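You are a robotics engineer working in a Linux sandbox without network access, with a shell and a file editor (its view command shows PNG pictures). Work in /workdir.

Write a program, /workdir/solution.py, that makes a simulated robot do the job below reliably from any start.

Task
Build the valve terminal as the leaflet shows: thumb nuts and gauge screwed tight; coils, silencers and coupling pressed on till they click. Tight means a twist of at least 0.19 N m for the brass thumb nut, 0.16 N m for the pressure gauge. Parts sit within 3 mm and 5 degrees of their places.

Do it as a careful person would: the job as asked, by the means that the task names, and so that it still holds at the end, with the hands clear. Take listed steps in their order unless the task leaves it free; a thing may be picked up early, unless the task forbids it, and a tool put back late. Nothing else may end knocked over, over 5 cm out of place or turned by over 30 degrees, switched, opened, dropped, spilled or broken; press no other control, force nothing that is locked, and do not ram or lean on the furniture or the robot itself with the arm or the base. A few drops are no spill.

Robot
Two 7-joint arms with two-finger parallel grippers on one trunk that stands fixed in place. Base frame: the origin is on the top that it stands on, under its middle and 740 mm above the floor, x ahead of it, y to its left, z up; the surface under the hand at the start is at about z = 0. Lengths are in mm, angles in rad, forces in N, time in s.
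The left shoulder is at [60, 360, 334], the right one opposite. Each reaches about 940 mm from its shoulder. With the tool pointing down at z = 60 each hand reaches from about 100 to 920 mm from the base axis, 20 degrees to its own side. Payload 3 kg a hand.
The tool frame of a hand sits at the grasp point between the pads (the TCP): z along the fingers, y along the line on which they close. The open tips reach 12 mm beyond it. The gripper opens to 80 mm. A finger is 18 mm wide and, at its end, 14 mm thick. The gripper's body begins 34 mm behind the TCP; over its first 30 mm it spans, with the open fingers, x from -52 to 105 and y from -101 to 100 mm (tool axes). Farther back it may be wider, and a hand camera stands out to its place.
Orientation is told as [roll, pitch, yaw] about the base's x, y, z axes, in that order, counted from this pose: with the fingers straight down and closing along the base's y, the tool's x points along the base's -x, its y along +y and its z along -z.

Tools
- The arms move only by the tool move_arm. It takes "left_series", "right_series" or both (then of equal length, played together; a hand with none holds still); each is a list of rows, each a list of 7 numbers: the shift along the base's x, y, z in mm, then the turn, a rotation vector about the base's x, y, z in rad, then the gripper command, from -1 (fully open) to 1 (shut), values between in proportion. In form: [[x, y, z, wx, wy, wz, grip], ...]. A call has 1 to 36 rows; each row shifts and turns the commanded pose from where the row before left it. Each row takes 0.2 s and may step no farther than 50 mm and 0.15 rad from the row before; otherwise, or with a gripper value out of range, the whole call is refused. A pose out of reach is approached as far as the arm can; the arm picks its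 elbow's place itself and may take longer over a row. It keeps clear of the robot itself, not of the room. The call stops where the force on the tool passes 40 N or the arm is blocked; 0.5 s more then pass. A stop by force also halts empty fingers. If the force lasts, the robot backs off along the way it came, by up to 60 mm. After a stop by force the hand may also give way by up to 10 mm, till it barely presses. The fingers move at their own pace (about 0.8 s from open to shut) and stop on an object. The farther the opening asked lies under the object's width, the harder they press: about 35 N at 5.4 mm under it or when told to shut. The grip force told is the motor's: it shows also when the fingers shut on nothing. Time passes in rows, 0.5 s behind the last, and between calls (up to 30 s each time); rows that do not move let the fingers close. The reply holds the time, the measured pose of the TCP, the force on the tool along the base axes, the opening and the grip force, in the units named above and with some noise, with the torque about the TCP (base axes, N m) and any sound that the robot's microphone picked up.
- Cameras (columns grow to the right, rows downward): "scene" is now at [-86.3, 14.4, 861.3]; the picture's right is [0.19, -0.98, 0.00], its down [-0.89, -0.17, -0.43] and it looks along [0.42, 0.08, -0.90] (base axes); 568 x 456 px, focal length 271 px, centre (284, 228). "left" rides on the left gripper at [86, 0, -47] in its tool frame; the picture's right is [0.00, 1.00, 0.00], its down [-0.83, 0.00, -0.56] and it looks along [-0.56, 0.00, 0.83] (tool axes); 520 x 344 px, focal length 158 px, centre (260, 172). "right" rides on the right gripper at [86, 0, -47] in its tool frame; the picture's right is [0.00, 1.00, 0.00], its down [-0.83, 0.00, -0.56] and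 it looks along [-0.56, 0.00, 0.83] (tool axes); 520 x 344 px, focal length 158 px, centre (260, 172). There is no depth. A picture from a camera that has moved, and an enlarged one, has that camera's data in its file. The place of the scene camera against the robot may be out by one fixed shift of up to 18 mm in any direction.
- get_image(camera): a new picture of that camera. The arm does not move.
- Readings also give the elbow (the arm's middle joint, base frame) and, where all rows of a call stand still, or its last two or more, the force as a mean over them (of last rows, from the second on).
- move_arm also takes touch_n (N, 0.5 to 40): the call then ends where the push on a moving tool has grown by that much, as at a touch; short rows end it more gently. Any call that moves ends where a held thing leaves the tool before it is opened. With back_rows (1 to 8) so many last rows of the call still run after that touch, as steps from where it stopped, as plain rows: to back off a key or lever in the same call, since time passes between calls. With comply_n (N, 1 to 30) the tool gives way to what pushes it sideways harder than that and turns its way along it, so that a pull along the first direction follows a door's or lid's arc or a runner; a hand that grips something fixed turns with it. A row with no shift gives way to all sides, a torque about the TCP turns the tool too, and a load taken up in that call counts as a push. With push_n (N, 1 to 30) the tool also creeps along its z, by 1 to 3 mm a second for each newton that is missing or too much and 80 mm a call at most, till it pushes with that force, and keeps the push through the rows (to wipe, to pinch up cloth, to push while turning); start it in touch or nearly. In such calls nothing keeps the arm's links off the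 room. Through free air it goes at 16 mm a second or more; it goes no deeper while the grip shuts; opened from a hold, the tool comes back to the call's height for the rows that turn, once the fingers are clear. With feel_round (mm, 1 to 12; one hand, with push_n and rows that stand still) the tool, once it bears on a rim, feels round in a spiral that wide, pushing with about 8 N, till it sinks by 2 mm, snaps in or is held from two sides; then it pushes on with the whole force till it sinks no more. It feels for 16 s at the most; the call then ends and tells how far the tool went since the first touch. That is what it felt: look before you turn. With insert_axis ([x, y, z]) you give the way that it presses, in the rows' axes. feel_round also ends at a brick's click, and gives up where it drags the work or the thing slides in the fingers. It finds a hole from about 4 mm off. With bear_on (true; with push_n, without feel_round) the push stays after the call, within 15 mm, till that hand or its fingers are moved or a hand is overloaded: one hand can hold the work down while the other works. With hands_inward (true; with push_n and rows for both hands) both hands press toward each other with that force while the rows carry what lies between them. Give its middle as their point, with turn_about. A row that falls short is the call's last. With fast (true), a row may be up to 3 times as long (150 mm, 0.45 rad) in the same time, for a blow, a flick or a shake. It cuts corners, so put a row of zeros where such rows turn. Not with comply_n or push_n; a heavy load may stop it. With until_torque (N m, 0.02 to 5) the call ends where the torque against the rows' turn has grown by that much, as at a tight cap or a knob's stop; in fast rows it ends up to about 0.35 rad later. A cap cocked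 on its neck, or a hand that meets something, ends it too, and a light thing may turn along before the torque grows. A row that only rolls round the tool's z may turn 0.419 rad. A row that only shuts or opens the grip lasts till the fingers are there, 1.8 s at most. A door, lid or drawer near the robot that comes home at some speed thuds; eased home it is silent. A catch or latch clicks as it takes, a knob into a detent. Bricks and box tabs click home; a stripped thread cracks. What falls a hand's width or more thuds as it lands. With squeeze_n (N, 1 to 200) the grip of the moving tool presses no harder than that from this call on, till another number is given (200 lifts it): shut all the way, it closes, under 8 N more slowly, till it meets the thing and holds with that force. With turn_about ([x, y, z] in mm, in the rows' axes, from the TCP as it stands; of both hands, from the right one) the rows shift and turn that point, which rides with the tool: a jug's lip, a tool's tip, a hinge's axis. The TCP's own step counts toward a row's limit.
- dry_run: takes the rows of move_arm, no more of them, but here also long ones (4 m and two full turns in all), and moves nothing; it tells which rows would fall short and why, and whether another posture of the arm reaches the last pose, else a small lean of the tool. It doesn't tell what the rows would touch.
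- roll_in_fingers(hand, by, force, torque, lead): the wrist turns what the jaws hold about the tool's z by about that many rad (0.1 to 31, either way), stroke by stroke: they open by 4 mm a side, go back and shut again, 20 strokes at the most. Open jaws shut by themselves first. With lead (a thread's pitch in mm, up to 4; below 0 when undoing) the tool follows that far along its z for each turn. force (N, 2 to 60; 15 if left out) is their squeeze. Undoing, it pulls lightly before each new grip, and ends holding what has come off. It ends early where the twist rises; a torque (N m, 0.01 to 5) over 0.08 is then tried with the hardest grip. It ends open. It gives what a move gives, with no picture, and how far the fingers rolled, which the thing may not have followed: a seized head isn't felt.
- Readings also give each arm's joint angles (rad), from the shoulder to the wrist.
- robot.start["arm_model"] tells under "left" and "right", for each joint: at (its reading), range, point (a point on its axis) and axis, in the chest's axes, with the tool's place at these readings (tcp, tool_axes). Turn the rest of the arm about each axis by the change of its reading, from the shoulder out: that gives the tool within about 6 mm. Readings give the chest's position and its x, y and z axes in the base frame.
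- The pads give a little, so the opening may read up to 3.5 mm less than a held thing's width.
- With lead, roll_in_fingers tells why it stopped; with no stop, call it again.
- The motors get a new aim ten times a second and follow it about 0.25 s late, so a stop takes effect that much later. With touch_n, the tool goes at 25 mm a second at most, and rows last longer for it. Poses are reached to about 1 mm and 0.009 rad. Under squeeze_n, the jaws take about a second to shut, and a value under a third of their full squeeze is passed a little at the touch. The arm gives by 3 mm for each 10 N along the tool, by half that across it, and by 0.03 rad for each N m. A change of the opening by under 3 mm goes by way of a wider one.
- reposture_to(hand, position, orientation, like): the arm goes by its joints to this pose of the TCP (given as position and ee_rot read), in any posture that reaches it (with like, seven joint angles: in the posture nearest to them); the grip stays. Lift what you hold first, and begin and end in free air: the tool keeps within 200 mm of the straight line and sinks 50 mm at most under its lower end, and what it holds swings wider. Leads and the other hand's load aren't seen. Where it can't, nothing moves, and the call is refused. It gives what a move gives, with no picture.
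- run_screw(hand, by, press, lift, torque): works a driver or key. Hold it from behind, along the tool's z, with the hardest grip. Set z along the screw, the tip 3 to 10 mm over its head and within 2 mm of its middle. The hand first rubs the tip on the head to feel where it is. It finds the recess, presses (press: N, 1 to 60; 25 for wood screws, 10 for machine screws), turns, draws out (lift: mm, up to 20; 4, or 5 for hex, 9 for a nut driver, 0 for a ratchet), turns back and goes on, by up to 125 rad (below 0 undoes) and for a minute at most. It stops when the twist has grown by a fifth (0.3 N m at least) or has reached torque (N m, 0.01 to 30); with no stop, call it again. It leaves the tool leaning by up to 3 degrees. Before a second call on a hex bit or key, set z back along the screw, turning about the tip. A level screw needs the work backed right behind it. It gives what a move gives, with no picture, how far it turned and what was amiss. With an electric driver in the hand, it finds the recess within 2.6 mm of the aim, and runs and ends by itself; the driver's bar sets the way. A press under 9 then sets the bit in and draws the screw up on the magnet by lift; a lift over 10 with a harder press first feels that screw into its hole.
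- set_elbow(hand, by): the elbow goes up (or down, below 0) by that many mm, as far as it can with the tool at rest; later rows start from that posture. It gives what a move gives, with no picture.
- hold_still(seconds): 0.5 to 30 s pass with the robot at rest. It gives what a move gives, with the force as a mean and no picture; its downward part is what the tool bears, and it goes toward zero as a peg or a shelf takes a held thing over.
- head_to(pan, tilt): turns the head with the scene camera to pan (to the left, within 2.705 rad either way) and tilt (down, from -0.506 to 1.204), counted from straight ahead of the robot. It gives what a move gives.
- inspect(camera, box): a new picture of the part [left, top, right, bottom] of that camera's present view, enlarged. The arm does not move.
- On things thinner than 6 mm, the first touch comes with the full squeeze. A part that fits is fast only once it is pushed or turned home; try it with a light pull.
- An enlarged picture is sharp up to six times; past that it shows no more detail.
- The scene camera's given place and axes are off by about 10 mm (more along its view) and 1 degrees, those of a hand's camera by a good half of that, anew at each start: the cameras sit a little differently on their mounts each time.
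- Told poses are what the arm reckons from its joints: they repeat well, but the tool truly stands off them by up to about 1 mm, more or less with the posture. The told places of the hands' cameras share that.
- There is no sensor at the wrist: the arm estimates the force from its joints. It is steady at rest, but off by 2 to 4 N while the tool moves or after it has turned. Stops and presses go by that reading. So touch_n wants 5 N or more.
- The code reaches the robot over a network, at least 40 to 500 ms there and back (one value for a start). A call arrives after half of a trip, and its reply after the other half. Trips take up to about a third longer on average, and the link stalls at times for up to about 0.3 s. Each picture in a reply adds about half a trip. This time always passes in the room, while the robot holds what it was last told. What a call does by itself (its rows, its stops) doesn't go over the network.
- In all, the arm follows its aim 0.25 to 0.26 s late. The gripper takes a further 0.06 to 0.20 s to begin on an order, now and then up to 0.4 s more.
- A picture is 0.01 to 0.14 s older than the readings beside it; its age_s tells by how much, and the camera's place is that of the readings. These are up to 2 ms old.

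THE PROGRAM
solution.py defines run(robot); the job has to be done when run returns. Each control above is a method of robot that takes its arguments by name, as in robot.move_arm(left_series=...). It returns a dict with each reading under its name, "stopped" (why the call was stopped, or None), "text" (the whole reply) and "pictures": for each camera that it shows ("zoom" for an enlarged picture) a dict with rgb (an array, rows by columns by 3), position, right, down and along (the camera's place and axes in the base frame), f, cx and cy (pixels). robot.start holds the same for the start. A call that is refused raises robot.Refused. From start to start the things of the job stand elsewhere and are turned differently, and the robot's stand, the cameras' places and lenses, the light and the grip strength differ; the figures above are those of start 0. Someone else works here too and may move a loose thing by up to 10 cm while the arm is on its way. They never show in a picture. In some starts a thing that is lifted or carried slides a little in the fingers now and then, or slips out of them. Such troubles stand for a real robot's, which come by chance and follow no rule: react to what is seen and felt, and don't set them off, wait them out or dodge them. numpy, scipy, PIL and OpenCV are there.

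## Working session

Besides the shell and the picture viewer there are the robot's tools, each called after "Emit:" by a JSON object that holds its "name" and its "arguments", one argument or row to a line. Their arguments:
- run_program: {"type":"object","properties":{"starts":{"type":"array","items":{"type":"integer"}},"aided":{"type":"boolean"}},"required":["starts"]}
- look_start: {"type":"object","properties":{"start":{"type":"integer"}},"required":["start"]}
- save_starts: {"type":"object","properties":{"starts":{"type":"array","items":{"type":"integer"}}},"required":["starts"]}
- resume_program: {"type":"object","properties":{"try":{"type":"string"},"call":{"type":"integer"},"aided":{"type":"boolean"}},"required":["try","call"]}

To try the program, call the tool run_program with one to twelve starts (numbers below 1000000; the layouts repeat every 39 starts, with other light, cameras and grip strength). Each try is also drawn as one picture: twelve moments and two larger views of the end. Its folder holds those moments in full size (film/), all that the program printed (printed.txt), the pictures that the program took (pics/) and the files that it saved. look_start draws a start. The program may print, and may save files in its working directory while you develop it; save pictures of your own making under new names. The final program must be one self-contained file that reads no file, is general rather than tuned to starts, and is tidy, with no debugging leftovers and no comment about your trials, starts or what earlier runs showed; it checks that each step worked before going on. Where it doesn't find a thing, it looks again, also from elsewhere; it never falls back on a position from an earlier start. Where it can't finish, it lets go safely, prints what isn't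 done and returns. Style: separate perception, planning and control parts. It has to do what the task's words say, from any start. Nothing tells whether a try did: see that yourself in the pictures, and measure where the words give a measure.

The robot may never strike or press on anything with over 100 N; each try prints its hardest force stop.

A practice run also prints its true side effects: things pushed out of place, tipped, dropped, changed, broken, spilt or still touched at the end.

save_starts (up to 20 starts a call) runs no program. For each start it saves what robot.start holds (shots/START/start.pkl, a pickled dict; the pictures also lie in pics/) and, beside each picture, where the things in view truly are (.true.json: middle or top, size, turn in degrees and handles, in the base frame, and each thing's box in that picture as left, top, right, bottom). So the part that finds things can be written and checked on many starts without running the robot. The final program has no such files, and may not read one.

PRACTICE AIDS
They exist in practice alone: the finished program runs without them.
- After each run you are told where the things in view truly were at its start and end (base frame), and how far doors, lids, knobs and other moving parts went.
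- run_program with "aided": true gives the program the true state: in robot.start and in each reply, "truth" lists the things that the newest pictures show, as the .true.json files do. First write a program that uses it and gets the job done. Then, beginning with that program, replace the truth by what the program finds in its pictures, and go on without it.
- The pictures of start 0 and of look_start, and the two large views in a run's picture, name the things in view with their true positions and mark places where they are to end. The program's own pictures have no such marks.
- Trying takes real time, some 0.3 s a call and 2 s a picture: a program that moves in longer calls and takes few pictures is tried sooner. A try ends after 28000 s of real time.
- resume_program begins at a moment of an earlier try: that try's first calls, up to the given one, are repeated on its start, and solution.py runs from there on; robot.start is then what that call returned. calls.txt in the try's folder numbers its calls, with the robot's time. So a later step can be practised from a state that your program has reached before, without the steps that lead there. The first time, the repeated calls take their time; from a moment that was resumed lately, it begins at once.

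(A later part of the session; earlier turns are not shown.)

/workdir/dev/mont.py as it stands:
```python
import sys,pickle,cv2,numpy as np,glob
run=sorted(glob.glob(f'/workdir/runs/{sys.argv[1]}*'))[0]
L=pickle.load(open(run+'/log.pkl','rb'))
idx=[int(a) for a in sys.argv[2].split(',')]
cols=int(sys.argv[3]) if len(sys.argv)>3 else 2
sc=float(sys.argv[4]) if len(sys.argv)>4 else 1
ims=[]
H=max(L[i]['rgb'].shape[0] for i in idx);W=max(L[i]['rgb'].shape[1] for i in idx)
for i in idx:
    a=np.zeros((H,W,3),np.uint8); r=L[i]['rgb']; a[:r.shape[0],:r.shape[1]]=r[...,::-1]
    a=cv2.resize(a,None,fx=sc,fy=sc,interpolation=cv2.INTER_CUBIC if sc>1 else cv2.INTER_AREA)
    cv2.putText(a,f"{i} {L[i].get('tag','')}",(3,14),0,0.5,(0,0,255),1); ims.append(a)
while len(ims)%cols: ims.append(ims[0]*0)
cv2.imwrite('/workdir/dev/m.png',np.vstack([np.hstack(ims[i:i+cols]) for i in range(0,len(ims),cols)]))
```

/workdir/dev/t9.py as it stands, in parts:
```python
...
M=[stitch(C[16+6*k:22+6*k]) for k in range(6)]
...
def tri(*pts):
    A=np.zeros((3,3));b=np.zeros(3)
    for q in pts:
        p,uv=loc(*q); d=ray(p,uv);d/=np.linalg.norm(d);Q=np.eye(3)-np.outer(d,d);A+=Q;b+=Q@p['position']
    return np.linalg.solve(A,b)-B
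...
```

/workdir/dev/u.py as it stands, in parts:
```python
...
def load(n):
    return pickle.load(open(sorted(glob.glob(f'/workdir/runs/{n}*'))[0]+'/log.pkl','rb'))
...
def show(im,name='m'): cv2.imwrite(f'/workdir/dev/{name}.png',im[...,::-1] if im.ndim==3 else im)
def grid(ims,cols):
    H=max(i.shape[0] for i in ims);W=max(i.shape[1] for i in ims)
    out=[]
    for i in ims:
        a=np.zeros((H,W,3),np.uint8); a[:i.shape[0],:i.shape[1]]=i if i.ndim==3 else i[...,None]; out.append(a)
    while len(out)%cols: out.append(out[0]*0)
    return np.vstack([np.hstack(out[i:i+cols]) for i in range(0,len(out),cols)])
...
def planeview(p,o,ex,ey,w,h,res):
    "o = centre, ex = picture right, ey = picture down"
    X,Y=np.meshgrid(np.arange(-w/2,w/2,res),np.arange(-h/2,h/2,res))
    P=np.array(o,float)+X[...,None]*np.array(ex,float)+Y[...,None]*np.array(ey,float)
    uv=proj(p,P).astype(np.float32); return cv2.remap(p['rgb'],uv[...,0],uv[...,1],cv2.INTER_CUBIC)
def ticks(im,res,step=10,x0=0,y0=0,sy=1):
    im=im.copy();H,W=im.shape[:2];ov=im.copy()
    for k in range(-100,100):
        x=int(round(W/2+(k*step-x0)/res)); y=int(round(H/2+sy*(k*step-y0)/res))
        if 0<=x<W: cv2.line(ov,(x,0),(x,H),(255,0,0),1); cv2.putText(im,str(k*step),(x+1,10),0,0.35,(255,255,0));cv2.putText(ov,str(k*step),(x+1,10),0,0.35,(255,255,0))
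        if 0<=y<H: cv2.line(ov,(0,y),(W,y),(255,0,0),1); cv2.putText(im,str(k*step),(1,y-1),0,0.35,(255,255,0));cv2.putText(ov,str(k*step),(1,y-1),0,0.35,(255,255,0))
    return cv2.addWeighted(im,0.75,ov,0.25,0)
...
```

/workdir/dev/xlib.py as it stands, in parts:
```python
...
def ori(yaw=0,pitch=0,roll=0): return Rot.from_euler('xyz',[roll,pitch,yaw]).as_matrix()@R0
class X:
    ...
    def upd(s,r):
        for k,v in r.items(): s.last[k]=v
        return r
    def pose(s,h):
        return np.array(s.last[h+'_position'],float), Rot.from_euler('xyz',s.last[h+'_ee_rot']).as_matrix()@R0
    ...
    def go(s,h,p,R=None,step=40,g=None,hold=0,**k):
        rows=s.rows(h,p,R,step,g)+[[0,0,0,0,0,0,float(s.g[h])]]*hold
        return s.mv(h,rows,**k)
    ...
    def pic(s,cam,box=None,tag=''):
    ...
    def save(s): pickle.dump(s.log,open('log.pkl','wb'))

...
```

View /workdir/dev/m.png

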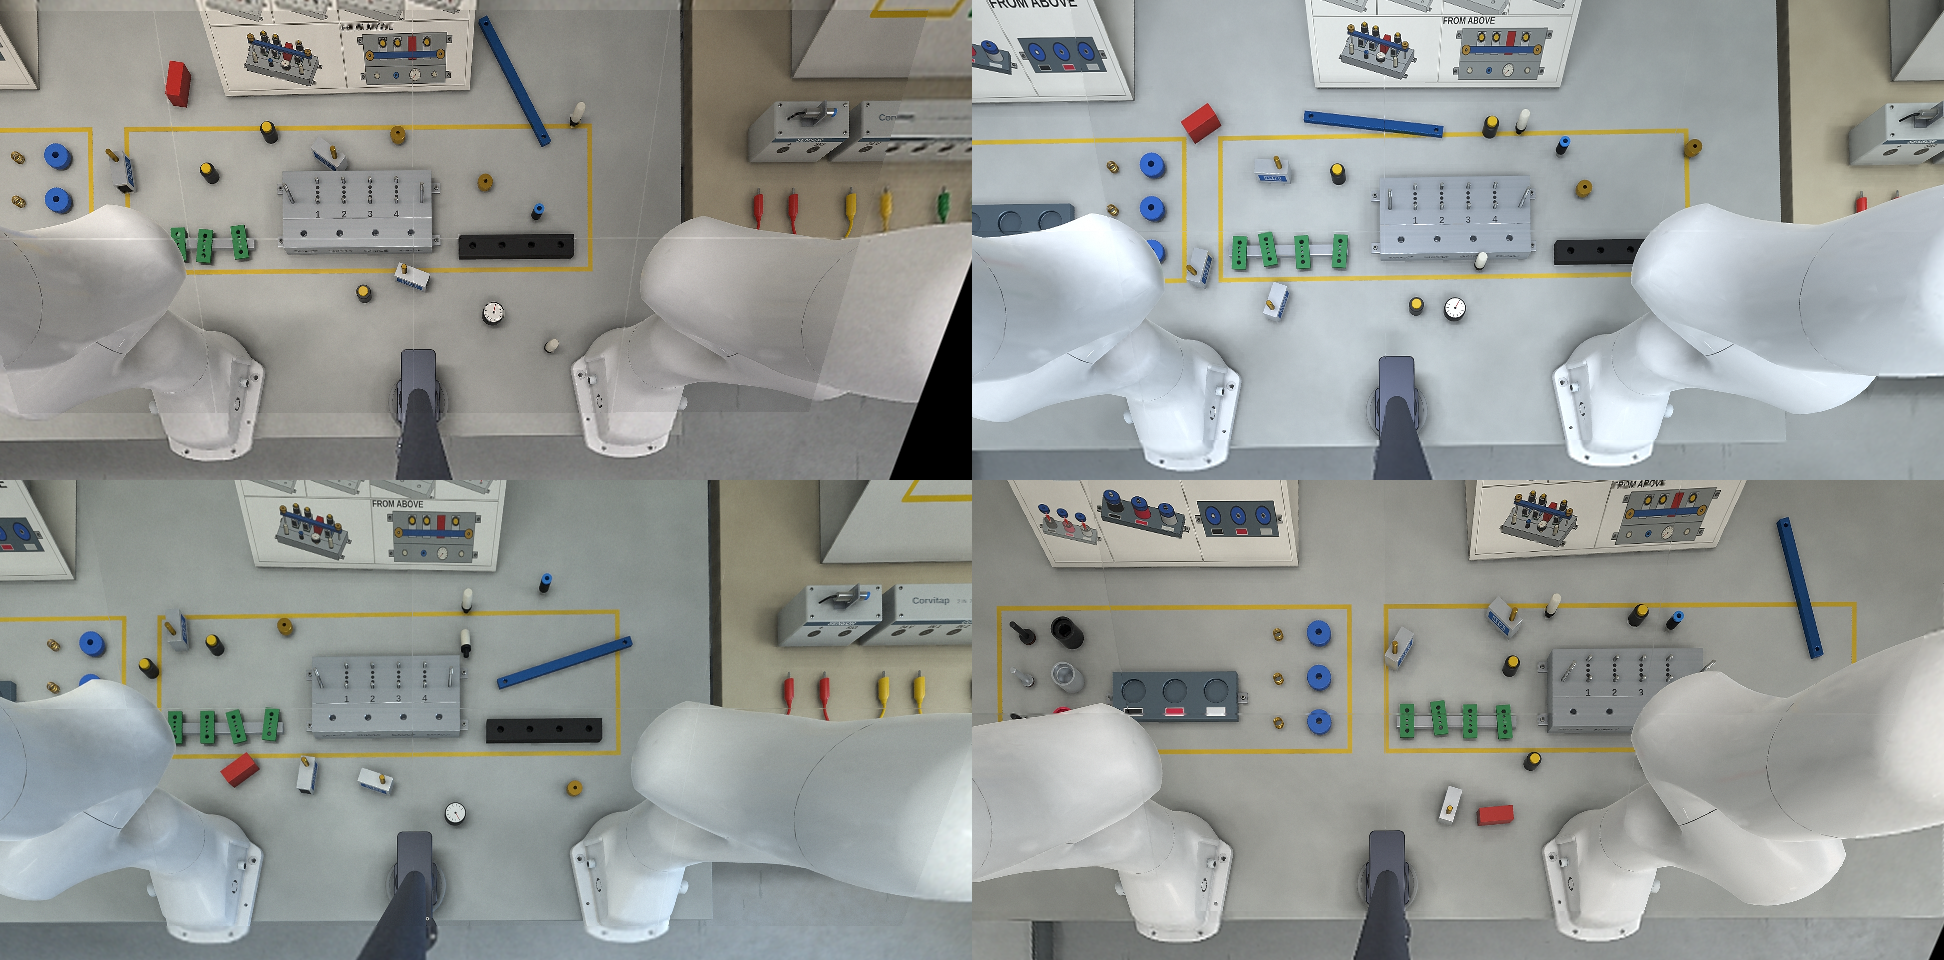

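View /workdir/dev/m2.png

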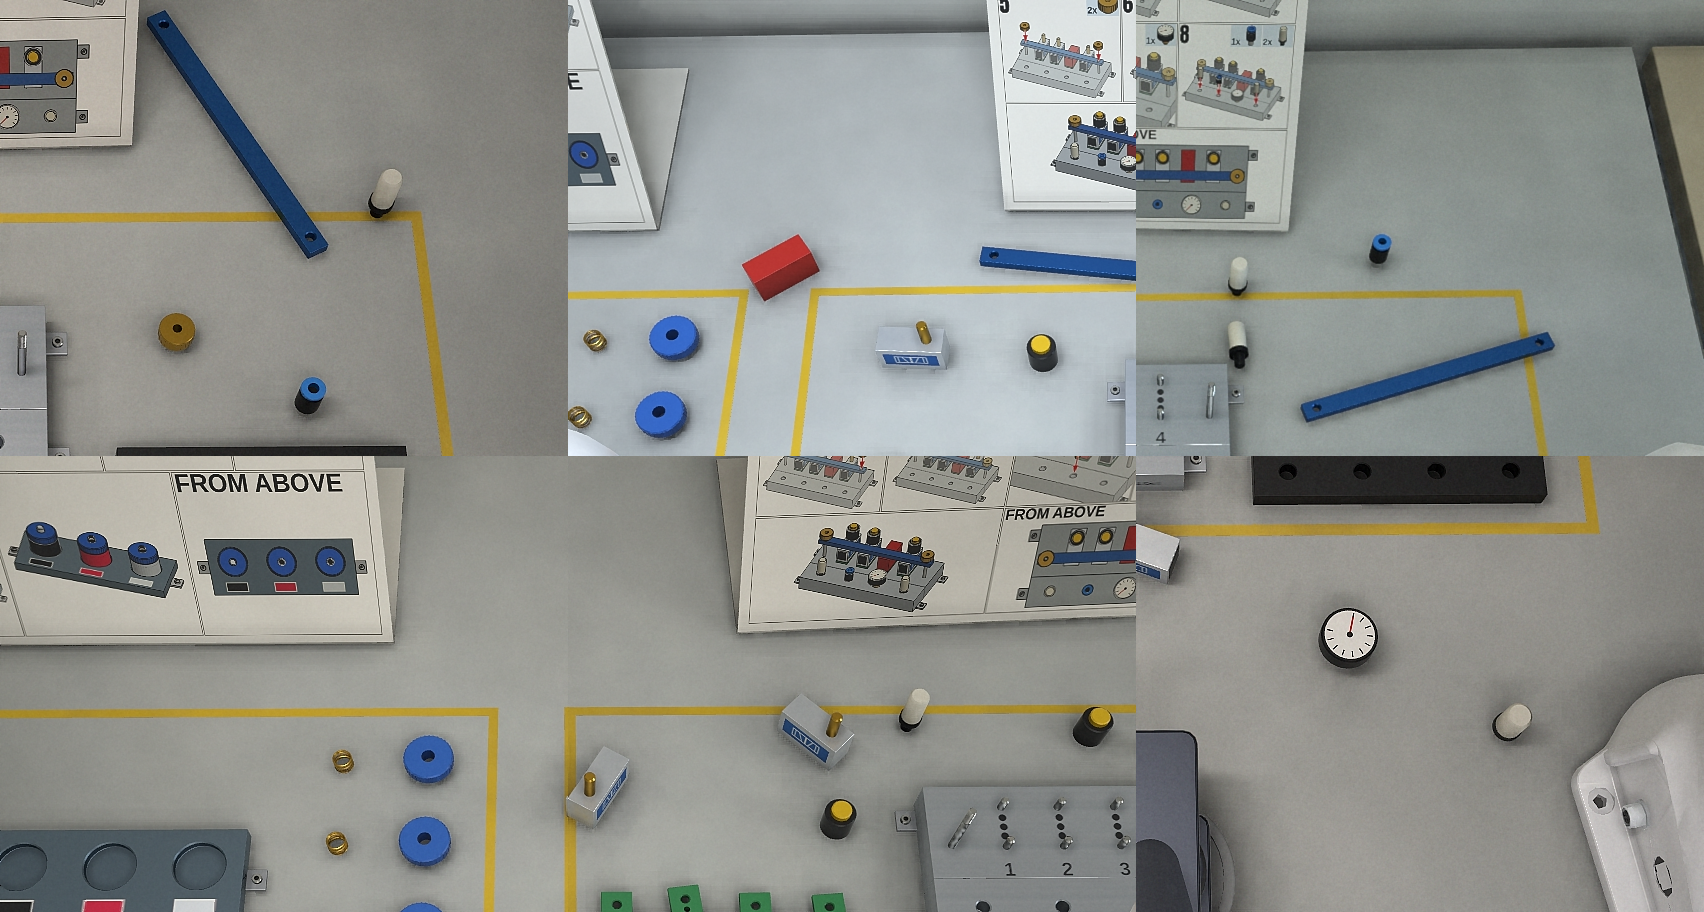

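```bash
cd /workdir && cat dev/xlib.py > solution.py && cat >> solution.py <<'E'
import sys
def run(robot):
    sys.stdout=open('out.txt','w')
    x=X(robot)
    try:
        for h,s in(('left',1),('right',-1)):
            x.go(h,[430,s*700,320],ori(s*.7)); x.go(h,[20,s*930,320],ori(s*1.64)); print(x.last[h+'_joint angles'],x.last[h+'_elbow'])
            print(x.upd(robot.reposture_to(hand=h,position=[20,s*930,320],orientation=[0,0,s*1.64],like=[-1.64,.1,0,1.9,0,1.1,0]))[h+'_joint angles'])
        robot.head_to(pan=0,tilt=1.2); x.pic('scene')
        def ok(h,p,R):
            p0,Ra=x.pose(h)
            t=robot.dry_run(**{h+'_series':[[*map(float,np.array(p)-p0),*map(float,Rot.from_matrix(R@Ra.T).as_rotvec()),0.]]})['text']
            return 'every row' in t or 'another posture' in t
        def edge(h,c,az,z,tilt,off,lo=80,hi=240):
            t=time.time();a=np.radians(az)
            for i in range(5):
                r=(lo+hi)/2
                R=ori(a+np.radians(off)+(np.pi if tilt<0 else 0),np.radians(tilt))
                if ok(h,[c[0]+r*np.cos(a),c[1]+r*np.sin(a),z],R): hi=r
                else: lo=r
            print(h,c,'az',az,'z',z,'tilt',tilt,'off',off,'r',hi,round(time.time()-t,1),flush=True)
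        F=(60,-360)
        for h in('right','left'):
            for az in(0,50,90):
                for tilt,off in((-28,0),(0,0),(0,90),(0,180),(25,0),(50,0),(50,45),(50,-45),(60,0),(-28,45),(-28,-45)):
                    edge(h,F,az,18,tilt,off)
        for tilt in(50,65,-38): edge('right',F,0,38,tilt,0)
        for az in(0,-90):
            for tilt,off in((0,0),(0,90),(0,180),(30,0)): edge('right',(0,0),az,24,tilt,off,40,200)
    finally: x.save(); sys.stdout.flush()
E
```

```text
(no output)
```

Emit:
{"name": "run_program", "arguments": {
  "starts": [14],
  "aided": true
}}

```text
start 14: the program ran to its end; ended at 84 s after 393 calls; force stops 0; side effects: none; picture: runs/011_start14/film.png
truly, at the start (base frame, mm): seal plate middle [277.0, -199.0, 12.0], turned -86.0 degrees; solenoid valve middle [135.0, -106.0, 26.0], turned 73.0 degrees; seal plate middle [279.0, -141.0, 12.0], turned -90.0 degrees; solenoid valve middle [400.0, -21.0, 26.0], turned 59.0 degrees; seal plate middle [285.0, -89.0, 12.0], turned -83.0 degrees; blanking block middle [119.0, -182.0, 14.0], turned -175.0 degrees; seal plate middle [280.0, -34.0, 12.0], turned -90.0 degrees; solenoid valve middle [451.0, -198.0, 26.0], turned 136.0 degrees; clamp bar middle [506.0, -705.0, 4.0], turned -166.0 degrees; brass thumb nut middle [208.0, -448.0, 8.0], turned -44.0 degrees; valve coil middle [456.0, -426.0, 14.0], turned 95.0 degrees; valve coil middle [372.0, -211.0, 14.0], turned 146.0 degrees; valve coil middle [211.0, -247.0, 14.0], turned -83.0 degrees; silencer middle [464.0, -277.0, 23.0], turned -146.0 degrees; hose coupling middle [440.0, -481.0, 17.0], turned 84.0 degrees; cylinder cap middle [430.0, 115.0, 7.0], turned -90.0 degrees
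truly, at the end (base frame, mm): seal plate middle [277.0, -199.0, 12.0], turned -86.0 degrees; solenoid valve middle [135.0, -106.0, 26.0], turned 73.0 degrees; seal plate middle [279.0, -141.0, 12.0], turned -90.0 degrees; solenoid valve middle [400.0, -21.0, 26.0], turned 59.0 degrees; seal plate middle [285.0, -89.0, 12.0], turned -83.0 degrees; blanking block middle [119.0, -182.0, 14.0], turned -175.0 degrees; seal plate middle [280.0, -34.0, 12.0], turned -90.0 degrees; solenoid valve middle [451.0, -198.0, 26.0], turned 136.0 degrees; clamp bar middle [506.0, -705.0, 4.0], turned -166.0 degrees; brass thumb nut middle [208.0, -448.0, 8.0], turned -44.0 degrees; valve coil middle [456.0, -426.0, 14.0], turned 95.0 degrees; valve coil middle [372.0, -211.0, 14.0], turned 146.0 degrees; valve coil middle [211.0, -247.0, 14.0], turned -83.0 degrees; silencer middle [464.0, -277.0, 23.0], turned -146.0 degrees; silencer middle [37.0, -687.0, 23.0], turned -158.0 degrees; hose coupling middle [440.0, -481.0, 17.0], turned 84.0 degrees
```

```bash
cd /workdir && cut -c1-110 runs/011_start14/out.txt | sed 's/(60, -360) //'; python3 dev/mont.py 011 0 1 1.6
```

```text
l [429.3, 700.4, 320.6] [-0.002, 0.0, 0.7] F [0.5, -1.1, -0.7] T [0.07, -0.03, -0.17] o 80.0 0.0 False [] n=20
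l [20.2, 929.3, 319.2] [-0.002, 0.0, 1.643] F [0.0, -0.5, -3.4] T [0.13, 0.07, -0.34] o 80.0 0.0 False [] n=12
[-0.595, 0.166, -1.089, 2.0, 0.169, 1.07, -0.119] [94.1, 471.1, 639.0]
[-1.592, 0.082, -0.051, 1.998, 0.002, 1.063, -0.003]
r [429.8, -700.7, 319.7] [0.004, 0.004, -0.703] F [1.2, 1.4, -0.3] T [-0.28, 0.23, 0.13] o 80.0 0.1 False [] n
r [22.0, -929.2, 319.8] [-0.011, -0.007, -1.635] F [2.5, 1.7, 0.1] T [-0.25, 0.18, 0.25] o 80.0 0.0 False [] n
[-1.051, 0.091, -0.599, 2.009, 0.047, 1.051, -0.035] [68.2, -467.0, 643.1]
[-1.66, 0.08, 0.021, 2.0, -0.007, 1.061, 0.0]
right az 0 z 18 tilt -28 off 0 r 130.0 4.5
right az 0 z 18 tilt 0 off 0 r 215.0 4.4
right az 0 z 18 tilt 0 off 90 r 210.0 4.8
right az 0 z 18 tilt 0 off 180 r 155.0 4.3
right az 0 z 18 tilt 25 off 0 r 175.0 4.8
right az 0 z 18 tilt 50 off 0 r 130.0 4.2
right az 0 z 18 tilt 50 off 45 r 135.0 6.3
right az 0 z 18 tilt 50 off -45 r 130.0 4.4
right az 0 z 18 tilt 60 off 0 r 110.0 5.3
right az 0 z 18 tilt -28 off 45 r 145.0 4.3
right az 0 z 18 tilt -28 off -45 r 135.0 4.8
right az 50 z 18 tilt -28 off 0 r 130.0 4.3
right az 50 z 18 tilt 0 off 0 r 215.0 5.0
right az 50 z 18 tilt 0 off 90 r 210.0 4.5
right az 50 z 18 tilt 0 off 180 r 160.0 4.4
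right az 50 z 18 tilt 25 off 0 r 175.0 5.1
right az 50 z 18 tilt 50 off 0 r 130.0 5.2
right az 50 z 18 tilt 50 off 45 r 135.0 4.5
right az 50 z 18 tilt 50 off -45 r 135.0 5.8
right az 50 z 18 tilt 60 off 0 r 110.0 5.5
right az 50 z 18 tilt -28 off 45 r 145.0 4.2
right az 50 z 18 tilt -28 off -45 r 145.0 4.9
right az 90 z 18 tilt -28 off 0 r 155.0 4.3
right az 90 z 18 tilt 0 off 0 r 215.0 5.1
right az 90 z 18 tilt 0 off 90 r 210.0 4.8
right az 90 z 18 tilt 0 off 180 r 155.0 4.6
right az 90 z 18 tilt 25 off 0 r 180.0 5.0
right az 90 z 18 tilt 50 off 0 r 130.0 4.3
right az 90 z 18 tilt 50 off 45 r 150.0 4.2
right az 90 z 18 tilt 50 off -45 r 135.0 4.8
right az 90 z 18 tilt 60 off 0 r 240 5.5
right az 90 z 18 tilt -28 off 45 r 165.0 4.0
right az 90 z 18 tilt -28 off -45 r 145.0 4.0
left az 0 z 18 tilt -28 off 0 r 130.0 4.7
left az 0 z 18 tilt 0 off 0 r 215.0 6.4
left az 0 z 18 tilt 0 off 90 r 205.0 5.6
left az 0 z 18 tilt 0 off 180 r 160.0 5.9
left az 0 z 18 tilt 25 off 0 r 175.0 6.7
left az 0 z 18 tilt 50 off 0 r 240 5.9
left az 0 z 18 tilt 50 off 45 r 135.0 5.9
left az 0 z 18 tilt 50 off -45 r 240 6.0
left az 0 z 18 tilt 60 off 0 r 240 5.7
left az 0 z 18 tilt -28 off 45 r 145.0 5.2
left az 0 z 18 tilt -28 off -45 r 240 5.7
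left az 50 z 18 tilt -28 off 0 r 130.0 5.0
left az 50 z 18 tilt 0 off 0 r 215.0 4.9
left az 50 z 18 tilt 0 off 90 r 205.0 4.6
left az 50 z 18 tilt 0 off 180 r 160.0 4.8
left az 50 z 18 tilt 25 off 0 r 175.0 4.8
left az 50 z 18 tilt 50 off 0 r 130.0 5.7
left az 50 z 18 tilt 50 off 45 r 135.0 5.2
left az 50 z 18 tilt 50 off -45 r 135.0 5.2
left az 50 z 18 tilt 60 off 0 r 110.0 5.1
left az 50 z 18 tilt -28 off 45 r 145.0 4.8
left az 50 z 18 tilt -28 off -45 r 145.0 4.8
left az 90 z 18 tilt -28 off 0 r 130.0 6.0
left az 90 z 18 tilt 0 off 0 r 215.0 4.3
left az 90 z 18 tilt 0 off 90 r 205.0 4.4
left az 90 z 18 tilt 0 off 180 r 155.0 4.9
left az 90 z 18 tilt 25 off 0 r 175.0 4.7
left az 90 z 18 tilt 50 off 0 r 130.0 5.3
left az 90 z 18 tilt 50 off 45 r 155.0 5.8
left az 90 z 18 tilt 50 off -45 r 135.0 4.6
left az 90 z 18 tilt 60 off 0 r 240 5.7
left az 90 z 18 tilt -28 off 45 r 240 4.7
left az 90 z 18 tilt -28 off -45 r 145.0 4.4
right az 0 z 38 tilt 50 off 0 r 130.0 4.0
right az 0 z 38 tilt 65 off 0 r 115.0 5.6
right az 0 z 38 tilt -38 off 0 r 125.0 4.6
right (0, 0) az 0 z 24 tilt 0 off 0 r 145.0 4.1
right (0, 0) az 0 z 24 tilt 0 off 90 r 140.0 4.5
right (0, 0) az 0 z 24 tilt 0 off 180 r 90.0 4.5
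right (0, 0) az 0 z 24 tilt 30 off 0 r 75.0 4.4
right (0, 0) az -90 z 24 tilt 0 off 0 r 145.0 5.1
right (0, 0) az -90 z 24 tilt 0 off 90 r 135.0 4.7
right (0, 0) az -90 z 24 tilt 0 off 180 r 85.0 4.6
right (0, 0) az -90 z 24 tilt 30 off 0 r 80.0 4.5
```

View /workdir/dev/m.png

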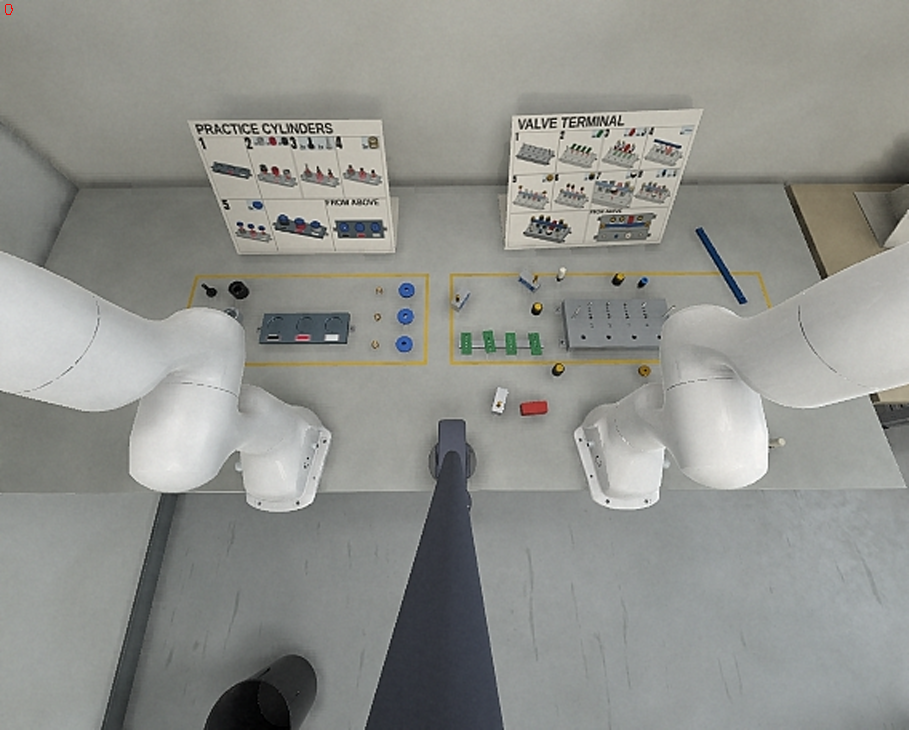

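```bash
cd /workdir
df -h /workdir | tail -1; ls runs/010_start0 runs/010_start0/pics | head -30; grep -h -o '{"name": "valve leaflet[^}]*}' shots/*/pics/*.true.json | head -3; cd dev; cat > t11.py <<'E'
exec(open('t9.py').read().split("print('holder holes")[0])
print(tri((1332,341),(613,792),(59,904)),tri((1427,341),(231,132),(684,806)), tri((1363,321),(171,857),(641,778)), tri((1451,428-412+412) if 0 else (1364-0,353),(637,809)))
a=np.radians(36)
o=B+[183.5,19.5,0]; ex=np.array([6,-426,0.]);ex/=np.linalg.norm(ex); n=np.array([-ex[1],ex[0],0]); up=n*np.sin(a)+[0,0,np.cos(a)]
ims=[ticks(planeview(M[k],o+up*160,ex,-up,460,360,.55),.55,20,0,160,-1) for k in(0,1)]
S=load('010_start0')[0]
ims.append(ticks(planeview(M[4],o+up*160,ex,-up,460,360,.55),.55,20,0,160,-1))
ims.append(ticks(planeview(S,o+up*160,ex,-up,460,360,.55),.55,20,0,160,-1))
show(grid(ims,2))
E
python3 t11.py
```

```text
/dev/vda        252G  1.7G   80G   3% /
runs/010_start0:
calls.txt
film
film.png
log.pkl
out.txt
pics
printed.txt
solution.py

runs/010_start0/pics:
000_left.json
000_left.png
000_right.json
000_right.png
000_scene.json
000_scene.png
007_scene.json
007_scene.png
008_zoom.json
008_zoom.png
009_zoom.json
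009_zoom.png
010_zoom.json
010_zoom.png
011_zoom.json
011_zoom.png
012_zoom.json
012_zoom.png
013_zoom.json
{"name": "valve leaflet", "centre": [654.0, -141.0, 133.0], "size": [420.0, 193.0, 265.0], "yaw": -88.0, "tilt": 0, "foot_top_z": [0.0, 265.0], "box": [0, 138, 218, 326]}
{"name": "valve leaflet", "centre": [654.0, -141.0, 133.0], "size": [420.0, 193.0, 265.0], "yaw": -88.0, "tilt": 0, "foot_top_z": [0.0, 265.0], "box": [229, 76, 520, 248]}
{"name": "valve leaflet", "centre": [654.0, -141.0, 133.0], "size": [420.0, 193.0, 265.0], "yaw": -88.0, "tilt": 0, "foot_top_z": [0.0, 265.0], "box": [223, 98, 328, 187]}
[ 179.673 -124.531   91.665] [209.969 -23.043  47.858] [ 192.504 -101.282   30.672] [225.145 -98.878  57.54 ]
```

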